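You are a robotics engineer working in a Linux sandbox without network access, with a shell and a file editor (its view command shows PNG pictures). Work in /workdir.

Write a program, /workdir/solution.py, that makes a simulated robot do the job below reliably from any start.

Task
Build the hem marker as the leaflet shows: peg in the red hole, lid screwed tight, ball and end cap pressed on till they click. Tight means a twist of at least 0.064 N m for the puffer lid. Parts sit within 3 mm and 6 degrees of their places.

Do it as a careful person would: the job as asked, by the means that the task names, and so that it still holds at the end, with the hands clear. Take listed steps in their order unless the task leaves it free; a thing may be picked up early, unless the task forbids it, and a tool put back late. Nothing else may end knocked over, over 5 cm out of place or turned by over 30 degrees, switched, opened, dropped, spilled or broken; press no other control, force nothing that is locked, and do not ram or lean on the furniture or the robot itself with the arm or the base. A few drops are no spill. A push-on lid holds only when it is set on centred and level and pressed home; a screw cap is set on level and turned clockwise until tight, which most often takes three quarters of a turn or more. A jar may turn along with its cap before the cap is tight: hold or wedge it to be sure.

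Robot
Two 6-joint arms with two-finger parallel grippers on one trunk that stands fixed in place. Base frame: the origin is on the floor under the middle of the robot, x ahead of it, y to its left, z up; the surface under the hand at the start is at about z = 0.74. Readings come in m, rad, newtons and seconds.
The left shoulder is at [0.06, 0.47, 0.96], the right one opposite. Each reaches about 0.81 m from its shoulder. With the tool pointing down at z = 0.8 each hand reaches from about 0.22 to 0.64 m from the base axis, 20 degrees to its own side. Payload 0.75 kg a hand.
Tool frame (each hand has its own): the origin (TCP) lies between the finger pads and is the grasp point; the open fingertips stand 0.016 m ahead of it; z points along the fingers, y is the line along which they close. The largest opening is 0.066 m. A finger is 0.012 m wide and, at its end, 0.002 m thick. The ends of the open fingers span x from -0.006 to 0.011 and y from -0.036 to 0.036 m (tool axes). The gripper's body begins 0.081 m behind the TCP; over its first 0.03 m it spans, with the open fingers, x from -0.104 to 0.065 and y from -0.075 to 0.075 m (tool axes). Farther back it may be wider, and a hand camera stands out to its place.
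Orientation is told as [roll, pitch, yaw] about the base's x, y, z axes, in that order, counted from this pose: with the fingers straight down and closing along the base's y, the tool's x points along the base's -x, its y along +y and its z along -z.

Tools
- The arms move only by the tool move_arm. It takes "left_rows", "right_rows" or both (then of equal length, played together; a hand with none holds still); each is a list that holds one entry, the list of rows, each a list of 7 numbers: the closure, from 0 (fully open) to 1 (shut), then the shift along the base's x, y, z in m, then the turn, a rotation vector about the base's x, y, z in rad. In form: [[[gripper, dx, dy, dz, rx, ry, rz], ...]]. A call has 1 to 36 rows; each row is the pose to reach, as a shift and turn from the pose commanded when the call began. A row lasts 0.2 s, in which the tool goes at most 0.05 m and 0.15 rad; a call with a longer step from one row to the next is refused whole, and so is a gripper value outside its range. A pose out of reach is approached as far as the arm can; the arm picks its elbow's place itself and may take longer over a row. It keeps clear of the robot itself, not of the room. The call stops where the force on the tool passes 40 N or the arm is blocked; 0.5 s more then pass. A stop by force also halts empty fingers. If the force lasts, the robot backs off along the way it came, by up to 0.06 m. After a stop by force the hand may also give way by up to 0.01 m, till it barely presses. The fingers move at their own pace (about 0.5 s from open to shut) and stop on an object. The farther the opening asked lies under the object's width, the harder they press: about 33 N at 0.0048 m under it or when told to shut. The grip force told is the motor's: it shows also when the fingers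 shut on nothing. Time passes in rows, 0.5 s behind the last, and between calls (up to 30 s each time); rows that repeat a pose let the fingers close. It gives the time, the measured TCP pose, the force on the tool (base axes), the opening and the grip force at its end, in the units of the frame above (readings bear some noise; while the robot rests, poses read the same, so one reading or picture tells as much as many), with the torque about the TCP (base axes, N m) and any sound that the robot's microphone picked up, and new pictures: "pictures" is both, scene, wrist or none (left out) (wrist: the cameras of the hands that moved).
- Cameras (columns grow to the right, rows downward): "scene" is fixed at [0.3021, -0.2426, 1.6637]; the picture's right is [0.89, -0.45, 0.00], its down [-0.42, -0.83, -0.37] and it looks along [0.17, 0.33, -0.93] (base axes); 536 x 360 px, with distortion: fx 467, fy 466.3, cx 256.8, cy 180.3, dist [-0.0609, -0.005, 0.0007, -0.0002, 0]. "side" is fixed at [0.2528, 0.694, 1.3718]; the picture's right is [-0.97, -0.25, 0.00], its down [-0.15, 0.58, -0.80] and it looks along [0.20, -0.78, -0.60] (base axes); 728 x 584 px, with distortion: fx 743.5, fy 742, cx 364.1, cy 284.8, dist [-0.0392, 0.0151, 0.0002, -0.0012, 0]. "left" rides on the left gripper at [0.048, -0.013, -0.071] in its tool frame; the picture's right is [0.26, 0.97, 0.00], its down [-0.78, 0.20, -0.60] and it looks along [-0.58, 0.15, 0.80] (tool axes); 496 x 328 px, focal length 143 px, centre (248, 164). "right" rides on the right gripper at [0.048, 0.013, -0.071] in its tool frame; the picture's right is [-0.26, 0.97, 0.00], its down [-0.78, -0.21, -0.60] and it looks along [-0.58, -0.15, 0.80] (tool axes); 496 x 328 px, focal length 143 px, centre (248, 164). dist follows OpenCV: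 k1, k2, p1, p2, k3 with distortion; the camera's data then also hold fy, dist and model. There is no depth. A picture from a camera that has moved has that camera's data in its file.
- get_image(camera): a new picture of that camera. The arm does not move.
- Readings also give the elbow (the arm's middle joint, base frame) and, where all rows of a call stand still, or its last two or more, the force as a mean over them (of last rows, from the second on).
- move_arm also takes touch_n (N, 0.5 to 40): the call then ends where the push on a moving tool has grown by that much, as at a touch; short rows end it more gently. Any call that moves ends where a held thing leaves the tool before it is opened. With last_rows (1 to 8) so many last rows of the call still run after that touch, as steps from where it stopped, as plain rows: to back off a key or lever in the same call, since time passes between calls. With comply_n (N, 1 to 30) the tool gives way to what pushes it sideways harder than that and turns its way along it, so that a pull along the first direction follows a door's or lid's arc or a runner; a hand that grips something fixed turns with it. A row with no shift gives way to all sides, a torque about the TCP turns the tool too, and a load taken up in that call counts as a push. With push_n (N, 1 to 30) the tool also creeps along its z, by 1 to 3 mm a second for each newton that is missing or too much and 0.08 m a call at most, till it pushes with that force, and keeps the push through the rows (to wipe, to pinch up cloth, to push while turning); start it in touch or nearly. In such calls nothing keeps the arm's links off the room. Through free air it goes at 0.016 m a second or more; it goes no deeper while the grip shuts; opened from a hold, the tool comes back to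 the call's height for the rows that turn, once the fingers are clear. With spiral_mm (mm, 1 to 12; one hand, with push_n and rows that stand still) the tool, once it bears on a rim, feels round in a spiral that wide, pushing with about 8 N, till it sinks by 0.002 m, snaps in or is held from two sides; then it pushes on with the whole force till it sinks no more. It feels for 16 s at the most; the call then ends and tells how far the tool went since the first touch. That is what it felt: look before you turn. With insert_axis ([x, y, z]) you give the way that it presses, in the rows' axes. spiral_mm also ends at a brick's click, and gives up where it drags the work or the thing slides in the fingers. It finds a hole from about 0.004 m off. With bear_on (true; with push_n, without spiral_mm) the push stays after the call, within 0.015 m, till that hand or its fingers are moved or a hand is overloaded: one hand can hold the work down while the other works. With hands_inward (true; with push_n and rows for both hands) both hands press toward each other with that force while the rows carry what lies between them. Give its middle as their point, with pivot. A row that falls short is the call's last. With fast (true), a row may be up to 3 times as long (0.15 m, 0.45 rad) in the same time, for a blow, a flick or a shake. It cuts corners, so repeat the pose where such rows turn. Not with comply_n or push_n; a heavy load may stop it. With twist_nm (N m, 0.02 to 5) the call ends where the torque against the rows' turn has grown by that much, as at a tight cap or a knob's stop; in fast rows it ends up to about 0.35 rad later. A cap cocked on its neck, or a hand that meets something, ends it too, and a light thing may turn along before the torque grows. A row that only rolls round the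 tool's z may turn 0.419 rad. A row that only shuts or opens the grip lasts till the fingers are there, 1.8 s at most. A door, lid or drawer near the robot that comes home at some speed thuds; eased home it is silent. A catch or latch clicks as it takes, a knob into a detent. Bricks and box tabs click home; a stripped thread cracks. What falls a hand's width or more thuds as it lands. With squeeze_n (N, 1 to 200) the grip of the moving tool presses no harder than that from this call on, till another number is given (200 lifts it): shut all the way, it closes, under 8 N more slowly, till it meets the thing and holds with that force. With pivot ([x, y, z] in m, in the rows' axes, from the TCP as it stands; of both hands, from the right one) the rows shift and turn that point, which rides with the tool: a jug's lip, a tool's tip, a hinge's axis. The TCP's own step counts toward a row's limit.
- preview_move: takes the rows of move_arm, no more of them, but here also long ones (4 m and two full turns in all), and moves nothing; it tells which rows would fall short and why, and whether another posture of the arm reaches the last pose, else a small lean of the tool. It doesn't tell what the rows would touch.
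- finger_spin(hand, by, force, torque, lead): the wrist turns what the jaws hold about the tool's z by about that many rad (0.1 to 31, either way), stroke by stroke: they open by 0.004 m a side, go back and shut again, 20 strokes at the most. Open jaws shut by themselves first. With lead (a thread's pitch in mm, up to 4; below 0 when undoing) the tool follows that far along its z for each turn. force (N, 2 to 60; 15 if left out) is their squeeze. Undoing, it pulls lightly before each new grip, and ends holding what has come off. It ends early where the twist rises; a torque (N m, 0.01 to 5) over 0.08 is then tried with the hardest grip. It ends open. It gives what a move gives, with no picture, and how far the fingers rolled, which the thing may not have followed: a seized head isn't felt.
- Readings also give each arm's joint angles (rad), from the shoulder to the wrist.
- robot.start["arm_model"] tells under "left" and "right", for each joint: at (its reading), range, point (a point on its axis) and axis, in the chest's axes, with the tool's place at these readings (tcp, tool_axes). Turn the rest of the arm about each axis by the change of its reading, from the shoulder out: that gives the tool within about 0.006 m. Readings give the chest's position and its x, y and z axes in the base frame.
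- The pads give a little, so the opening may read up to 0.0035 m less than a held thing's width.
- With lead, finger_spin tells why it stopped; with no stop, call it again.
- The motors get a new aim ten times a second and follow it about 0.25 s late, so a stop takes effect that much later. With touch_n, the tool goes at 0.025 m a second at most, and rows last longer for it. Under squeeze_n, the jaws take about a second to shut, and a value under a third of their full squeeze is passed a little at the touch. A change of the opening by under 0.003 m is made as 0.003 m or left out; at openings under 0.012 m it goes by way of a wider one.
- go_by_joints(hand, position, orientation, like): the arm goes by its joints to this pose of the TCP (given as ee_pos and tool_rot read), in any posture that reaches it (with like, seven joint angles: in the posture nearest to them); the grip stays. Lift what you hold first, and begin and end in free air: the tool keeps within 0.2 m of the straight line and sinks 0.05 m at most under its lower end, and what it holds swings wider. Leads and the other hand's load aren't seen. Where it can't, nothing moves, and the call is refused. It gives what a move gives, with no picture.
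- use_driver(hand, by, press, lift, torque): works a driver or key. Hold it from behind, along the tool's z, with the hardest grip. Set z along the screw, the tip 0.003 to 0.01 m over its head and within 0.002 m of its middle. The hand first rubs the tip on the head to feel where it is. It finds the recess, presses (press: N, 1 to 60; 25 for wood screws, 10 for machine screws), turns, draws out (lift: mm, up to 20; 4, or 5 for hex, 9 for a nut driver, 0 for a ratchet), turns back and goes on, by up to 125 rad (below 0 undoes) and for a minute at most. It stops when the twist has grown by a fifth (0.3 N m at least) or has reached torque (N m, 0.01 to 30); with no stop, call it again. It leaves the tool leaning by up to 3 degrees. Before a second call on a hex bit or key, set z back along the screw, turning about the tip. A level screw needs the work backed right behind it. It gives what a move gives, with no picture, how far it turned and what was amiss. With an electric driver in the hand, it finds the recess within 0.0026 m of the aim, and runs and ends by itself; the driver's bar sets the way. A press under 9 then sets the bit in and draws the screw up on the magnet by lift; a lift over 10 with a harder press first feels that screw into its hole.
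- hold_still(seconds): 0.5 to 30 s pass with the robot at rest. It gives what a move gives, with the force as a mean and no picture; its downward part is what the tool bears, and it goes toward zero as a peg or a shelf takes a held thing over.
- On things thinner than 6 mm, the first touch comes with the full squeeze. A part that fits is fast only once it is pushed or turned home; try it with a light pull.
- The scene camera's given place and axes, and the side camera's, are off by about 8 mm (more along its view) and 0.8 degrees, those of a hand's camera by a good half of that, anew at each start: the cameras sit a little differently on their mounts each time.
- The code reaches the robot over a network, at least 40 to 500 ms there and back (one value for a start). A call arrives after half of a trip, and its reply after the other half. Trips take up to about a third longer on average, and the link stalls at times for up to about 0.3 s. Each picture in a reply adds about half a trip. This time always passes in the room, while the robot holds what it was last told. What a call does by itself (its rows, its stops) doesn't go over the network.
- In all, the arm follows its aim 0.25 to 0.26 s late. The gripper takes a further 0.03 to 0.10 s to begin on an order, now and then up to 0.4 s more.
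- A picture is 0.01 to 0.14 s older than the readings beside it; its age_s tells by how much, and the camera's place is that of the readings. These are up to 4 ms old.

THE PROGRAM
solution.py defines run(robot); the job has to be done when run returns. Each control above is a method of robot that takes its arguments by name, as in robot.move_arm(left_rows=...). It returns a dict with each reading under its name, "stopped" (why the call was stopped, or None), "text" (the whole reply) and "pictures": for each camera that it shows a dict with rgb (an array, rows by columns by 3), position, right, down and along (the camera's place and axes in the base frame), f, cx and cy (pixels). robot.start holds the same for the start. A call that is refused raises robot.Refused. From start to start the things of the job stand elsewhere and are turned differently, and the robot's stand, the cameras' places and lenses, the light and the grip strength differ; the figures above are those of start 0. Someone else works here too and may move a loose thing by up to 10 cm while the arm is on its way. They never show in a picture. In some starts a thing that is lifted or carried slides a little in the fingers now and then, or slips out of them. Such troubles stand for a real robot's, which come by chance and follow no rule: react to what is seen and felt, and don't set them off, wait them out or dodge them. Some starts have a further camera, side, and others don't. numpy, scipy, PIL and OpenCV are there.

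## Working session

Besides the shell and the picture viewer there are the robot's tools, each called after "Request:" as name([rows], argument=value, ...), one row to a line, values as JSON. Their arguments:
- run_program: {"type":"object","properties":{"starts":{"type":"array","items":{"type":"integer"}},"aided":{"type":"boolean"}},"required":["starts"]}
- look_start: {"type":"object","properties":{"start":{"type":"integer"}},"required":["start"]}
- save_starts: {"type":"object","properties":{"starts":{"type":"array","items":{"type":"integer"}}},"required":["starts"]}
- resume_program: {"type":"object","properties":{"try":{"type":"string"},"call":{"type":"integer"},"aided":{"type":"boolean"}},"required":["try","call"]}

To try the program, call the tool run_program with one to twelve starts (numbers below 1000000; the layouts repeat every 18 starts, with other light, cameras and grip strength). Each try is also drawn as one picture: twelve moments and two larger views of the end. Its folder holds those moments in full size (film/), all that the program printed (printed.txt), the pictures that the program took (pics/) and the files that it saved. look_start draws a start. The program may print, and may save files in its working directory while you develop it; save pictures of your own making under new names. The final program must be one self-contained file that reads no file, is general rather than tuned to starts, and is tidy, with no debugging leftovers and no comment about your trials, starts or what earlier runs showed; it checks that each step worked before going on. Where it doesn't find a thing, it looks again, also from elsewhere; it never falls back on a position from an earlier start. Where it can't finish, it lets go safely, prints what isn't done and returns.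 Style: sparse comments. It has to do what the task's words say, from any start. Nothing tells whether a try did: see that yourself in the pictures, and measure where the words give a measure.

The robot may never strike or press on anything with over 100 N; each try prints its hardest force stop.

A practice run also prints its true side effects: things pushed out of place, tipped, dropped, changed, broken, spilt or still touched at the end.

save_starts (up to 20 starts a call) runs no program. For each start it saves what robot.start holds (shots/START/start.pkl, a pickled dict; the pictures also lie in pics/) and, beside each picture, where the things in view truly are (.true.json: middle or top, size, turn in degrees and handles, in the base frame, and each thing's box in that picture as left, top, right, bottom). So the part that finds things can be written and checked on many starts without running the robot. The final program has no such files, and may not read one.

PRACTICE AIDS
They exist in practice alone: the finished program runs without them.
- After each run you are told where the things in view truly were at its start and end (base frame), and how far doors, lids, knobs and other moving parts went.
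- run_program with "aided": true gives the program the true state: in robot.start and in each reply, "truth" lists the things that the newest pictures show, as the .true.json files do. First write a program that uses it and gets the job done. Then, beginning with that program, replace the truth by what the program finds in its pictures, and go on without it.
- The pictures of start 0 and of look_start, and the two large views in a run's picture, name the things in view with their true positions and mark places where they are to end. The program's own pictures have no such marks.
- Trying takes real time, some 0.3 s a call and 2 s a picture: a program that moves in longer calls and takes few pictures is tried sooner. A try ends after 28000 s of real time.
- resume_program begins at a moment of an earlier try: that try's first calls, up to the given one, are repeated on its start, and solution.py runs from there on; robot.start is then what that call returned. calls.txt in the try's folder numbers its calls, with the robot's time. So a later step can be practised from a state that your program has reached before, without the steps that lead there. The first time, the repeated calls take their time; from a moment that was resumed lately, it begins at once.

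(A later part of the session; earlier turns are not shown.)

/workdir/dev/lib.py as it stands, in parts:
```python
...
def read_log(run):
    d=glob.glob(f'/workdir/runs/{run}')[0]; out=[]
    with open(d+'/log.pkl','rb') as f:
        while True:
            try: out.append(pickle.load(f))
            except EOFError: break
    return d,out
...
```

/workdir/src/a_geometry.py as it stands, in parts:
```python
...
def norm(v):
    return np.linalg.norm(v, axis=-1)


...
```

```bash
cd /workdir; for r in 032_start120 033_start143; do cmp solution.py runs/$r/solution.py && echo "same as $r"; done; grep -n "clicked" solution.py | cut -c1-140; for s in 135 139 140; do echo "== $s"; cat runs/033_start$s/printed.txt; done
```

```text
same as 032_start120
same as 033_start143
865:        self.known = self.sure = self.clicked = self.done = self.rocked = False
1308:            driven.held.clicked = True
2385:            if shop.lean(arm, rest + arm.lead(force * self.way(), self.tip()))['stopped'] or self.part.clicked:
2390:        if not self.part.clicked:
2422:        if self.out() > rest + 2.5 * MM or mate.clicks and not part.clicked:
2439:            if self.mate.clicks and not self.part.clicked:
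== 135
the peg slipped out of the fingers
the cap slipped out of the fingers
the hem marker is built
== 139
the slider is not where it was
the lid does not go in
the hem marker is built
== 140
the foot is not where it was
the ball does not click
the ball does not click
the hem marker is built
```

View /workdir/runs/033_start140/film.png

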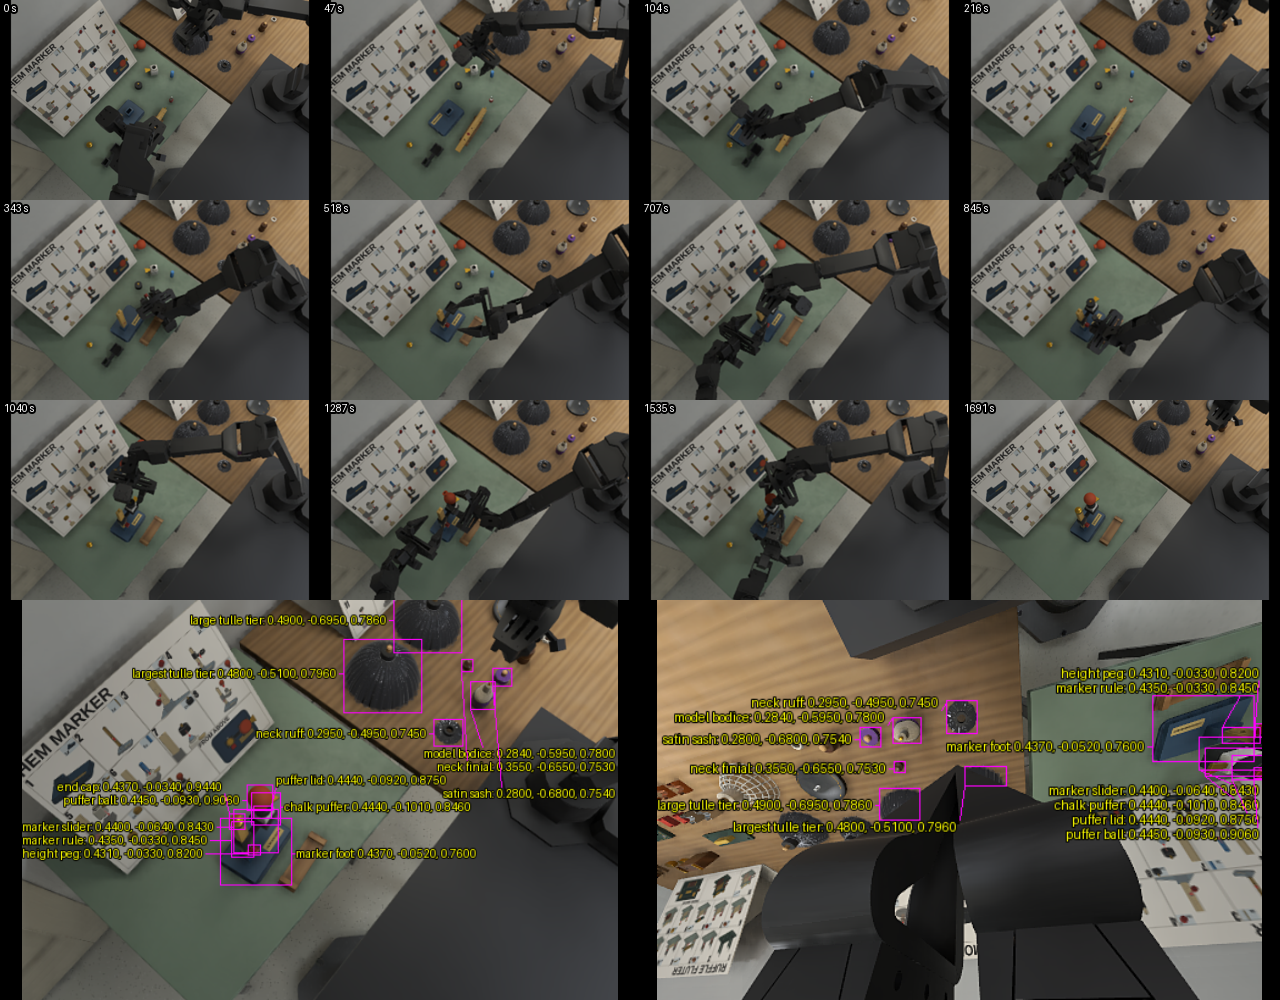

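View /workdir/runs/033_start135/film.png

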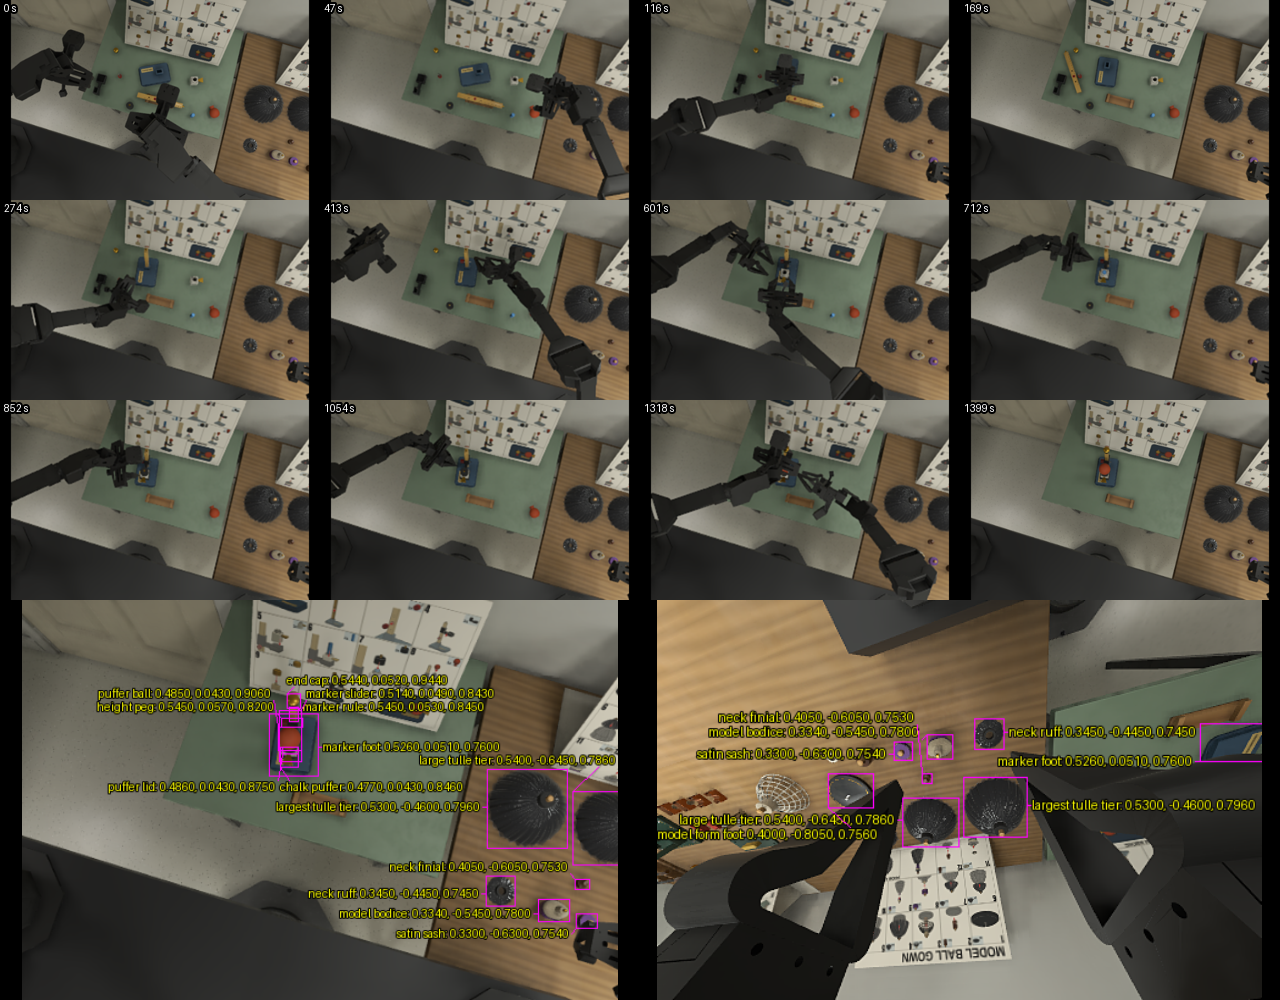

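```bash
cd /workdir; cat > dev/ends.py <<'E'
import numpy as np
# start, foot x y yaw, then x y of rule, peg, slider, puffer, cartridge, lid, ball, cap (mm), yaw of rule, slider, puffer
D = """
120 535 107 -177 554 107 555 111 523 105 486 103 496 102 495 103 495 102 553 105 -177 -178 -178
121 466 -92 -85 466 -74 461 -74 468 -105 472 -142 472 -133 472 -133 472 -134 467 -75 -85 -85 -85
122 457 -87 -76 453 -68 449 -69 461 -99 470 -135 468 -126 469 -126 470 -126 455 -69 -76 -76 -76
123 549 98 -162 568 102 567 107 538 93 502 81 511 83 511 83 511 83 567 101 -162 -162 -162
124 508 -151 -117 517 -135 514 -132 503 -163 486 -197 492 -188 491 -188 491 -190 518 -137 -117 -117 -117
125 480 67 -165 498 71 498 75 468 62 432 52 441 54 441 54 441 53 497 69 -165 -165 -165
126 541 -28 -92 543 -10 539 -9 542 -41 541 -78 542 -69 542 -68 543 -69 544 -11 -92 -92 -91
127 420 22 -122 431 38 427 40 414 11 395 -21 400 -13 401 -13 401 -14 431 36 -122 -122 -122
128 468 35 177 487 33 488 37 455 35 418 36 427 35 427 35 426 35 485 32 177 177 177
129 522 -13 -94 524 6 520 7 522 -25 520 -63 522 -54 521 -54 522 -55 525 4 -94 -94 -94
130 461 74 -162 479 78 478 83 449 69 413 57 422 59 423 59 422 59 478 77 -162 -162 -162
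131 499 -63 -87 499 -44 495 -43 500 -75 503 -113 504 -103 503 -103 504 -104 500 -45 -87 -87 -87
132 449 20 -89 450 39 446 40 451 8 452 -30 451 -21 452 -20 453 -21 452 38 -89 -89 -89
133 479 69 178 498 68 499 72 467 68 429 69 438 68 438 68 437 68 496 66 178 178 178
134 511 43 -177 530 44 530 48 499 42 461 39 471 39 471 39 470 38 529 42 -177 -177 -177
135 526 51 -172 545 53 545 57 514 49 477 43 486 43 486 43 485 43 544 52 -172 -172 -172
136 521 -88 -88 521 -69 517 -69 523 -101 525 -138 524 -129 525 -129 526 -130 523 -71 -88 -88 -88
137 448 93 180 467 92 468 96 436 92 398 92 407 91 408 91 407 91 466 91 180 180 179
138 556 129 171 575 125 576 129 544 130 507 136 516 134 516 133 515 133 573 124 171 171 171
139 466 -93 -85 466 -74 462 -73 468 -105 472 -142 471 -133 472 -133 473 -133 467 -75 -85 -85 -85
140 437 -52 -82 435 -33 431 -33 440 -64 444 -101 444 -91 444 -92 445 -93 437 -34 -82 -82 -82
141 549 104 -163 567 108 567 112 537 99 501 87 510 89 511 89 510 88 566 106 -163 -163 -163
142 501 -147 -114 510 -130 506 -128 497 -159 483 -193 488 -185 487 -185 487 -186 511 -132 -114 -114 -114
143 490 68 179 509 66 510 71 478 67 440 67 449 67 450 66 449 66 508 65 179 179 179
"""
names = 'foot rule peg slider puffer cartridge lid ball cap'.split()
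want = dict(rule=('foot', (-20, 0)), peg=('rule', (0, -2.75)), slider=('rule', (31.3, 0)), puffer=('slider', (37.4, 0)),
            cartridge=('puffer', (-10.5, 0)), lid=('puffer', (-10.5, 0)), ball=('lid', (0, 0)), cap=('rule', (0, 0)))
err, yaw = {n: [] for n in want}, []
for row in np.array([l.split() for l in D.strip().split('\n')], float):
    a = np.radians(row[3]); R = np.array([[np.cos(a), np.sin(a)], [-np.sin(a), np.cos(a)]])
    P = dict(zip(names, [row[1:3], *row[4:20].reshape(8, 2)]))
    for n, (h, w) in want.items(): err[n].append(np.linalg.norm(R @ (P[n] - P[h]) - w))
    yaw.append(np.abs((row[20:] - row[3] + 180) % 360 - 180).max())
for n in want: print(f'{n:10s} mean {np.mean(err[n]):.1f} max {np.max(err[n]):.1f} mm')
print('yaw max', max(yaw))
E
python3 dev/ends.py
```

```text
rule       mean 1.6 max 2.6 mm
peg        mean 1.7 max 2.4 mm
slider     mean 0.6 max 1.2 mm
puffer     mean 0.8 max 1.2 mm
cartridge  mean 1.5 max 2.0 mm
lid        mean 1.3 max 2.0 mm
ball       mean 1.1 max 2.0 mm
cap        mean 2.0 max 2.8 mm
yaw max 1.0
```

```bash
cd /workdir; diff -rq src old/src_031 && echo "src equals the code of the logged runs"; grep -ih "twist" runs/031_start108/dev.txt | tail -3 | cut -c1-300; echo; for r in runs/031_*; do echo -n "$(basename $r) "; grep -ih "twist" $r/dev.txt | tail -1 | rev | cut -c1-260 | rev; done; sed -n 1296,1314p solution.py
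```

```text
src equals the code of the logged runs

031_start108 031_start109 031_start110 031_start111 031_start112 031_start113 031_start114 031_start115 031_start116 031_start117 031_start118 031_start119         return self.arms[arm is self.arms[0]]

    def room(self, arm=None, without=()):
        """The surroundings of an arm; with none given, the table and its things alone."""
        bulks = [(part.kind.bulk, part.world()) for part in self.parts.values()
                 if part.placed() and not any(map(part.rides_on, [*without, *(a.hand for a in self.arms)]))]
        return Room(self.ground, bulks + (self.other(arm).bulks() if arm else []))

    def note(self, reply, driven, free=True):
        for arm in self.arms:
            arm.note(reply, arm is driven, free or arm is not driven)
        if driven.held and any(sound in reply['text'] for sound in ('click', 'snap')):
            driven.held.clicked = True
        return reply

    def play(self, arm, aims, rest=1, free=True, **options):
        """Sends aims as rows, in as many calls as it takes, unless one is stopped."""
        path = [arm.aim]
        for aim in aims:bash: rev: command not found
bash: rev: command not found
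bash: rev: command not found
bash: rev: command not found
bash: rev: command not found
bash: rev: command not found
bash: rev: command not found
bash: rev: command not found
bash: rev: command not found
bash: rev: command not found
bash: rev: command not found
bash: rev: command not found
bash: rev: command not found
bash: rev: command not found
bash: rev: command not found
bash: rev: command not found
bash: rev: command not found
bash: rev: command not found
bash: rev: command not found
bash: rev: command not found
bash: rev: command not found
bash: rev: command not found
bash: rev: command not found
bash: rev: command not found
```

```bash
cd /workdir; python3 - <<'E'
import sys; sys.path.insert(0,'/workdir/dev'); from lib import *
for run in sorted(glob.glob('/workdir/runs/031_*')):
    d,L=read_log(os.path.basename(run)); tw=[]
    for n,m,kw,o in L:
        if kw.get('twist_nm'):
            side='left' if kw.get('left_rows') else 'right'
            tw.append((o[side+'_wrist_torque'][2],bool(o.get('stopped'))))
    t=np.array([x for x,_ in tw])*1e3
    print(os.path.basename(run),len(t),'first',t[:4].round().astype(int).tolist(),'last',[('%d%s'%(x*1e3,'*' if s else '')) for x,s in tw[-6:]])
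E
cmp solution.py runs/033_start143/solution.py && echo "solution.py is the tested file"
```

```text
031_start108 11 first [110, 90, 70, 100] last ['50', '90', '100', '30', '170', '290']
031_start109 10 first [30, 80, 70, 60] last ['60', '60', '60', '70', '130', '140']
031_start110 11 first [80, 140, 80, 90] last ['20', '70', '110', '110', '180', '160']
031_start111 11 first [150, 80, 50, 70] last ['50', '60', '90', '120', '250', '240']
031_start112 14 first [120, 80, 90, 70] last ['50', '50', '110', '130', '170', '210']
031_start113 12 first [50, 40, 60, 40] last ['40', '20', '60', '30', '190', '210']
031_start114 11 first [40, 100, 80, 50] last ['70', '60', '110', '90', '240', '160']
031_start115 12 first [80, 60, 90, 80] last ['90', '80', '50', '150', '270', '320']
031_start116 12 first [20, 60, -50, 80] last ['60', '60', '100', '80', '340', '270']
031_start117 13 first [70, 110, 80, 90] last ['80', '50', '170', '130', '340', '230']
031_start118 12 first [30, 70, 100, 40] last ['50', '30', '70', '200', '210', '230']
031_start119 11 first [40, 100, 30, 60] last ['40', '80', '70', '80', '230', '190']
solution.py is the tested file
```

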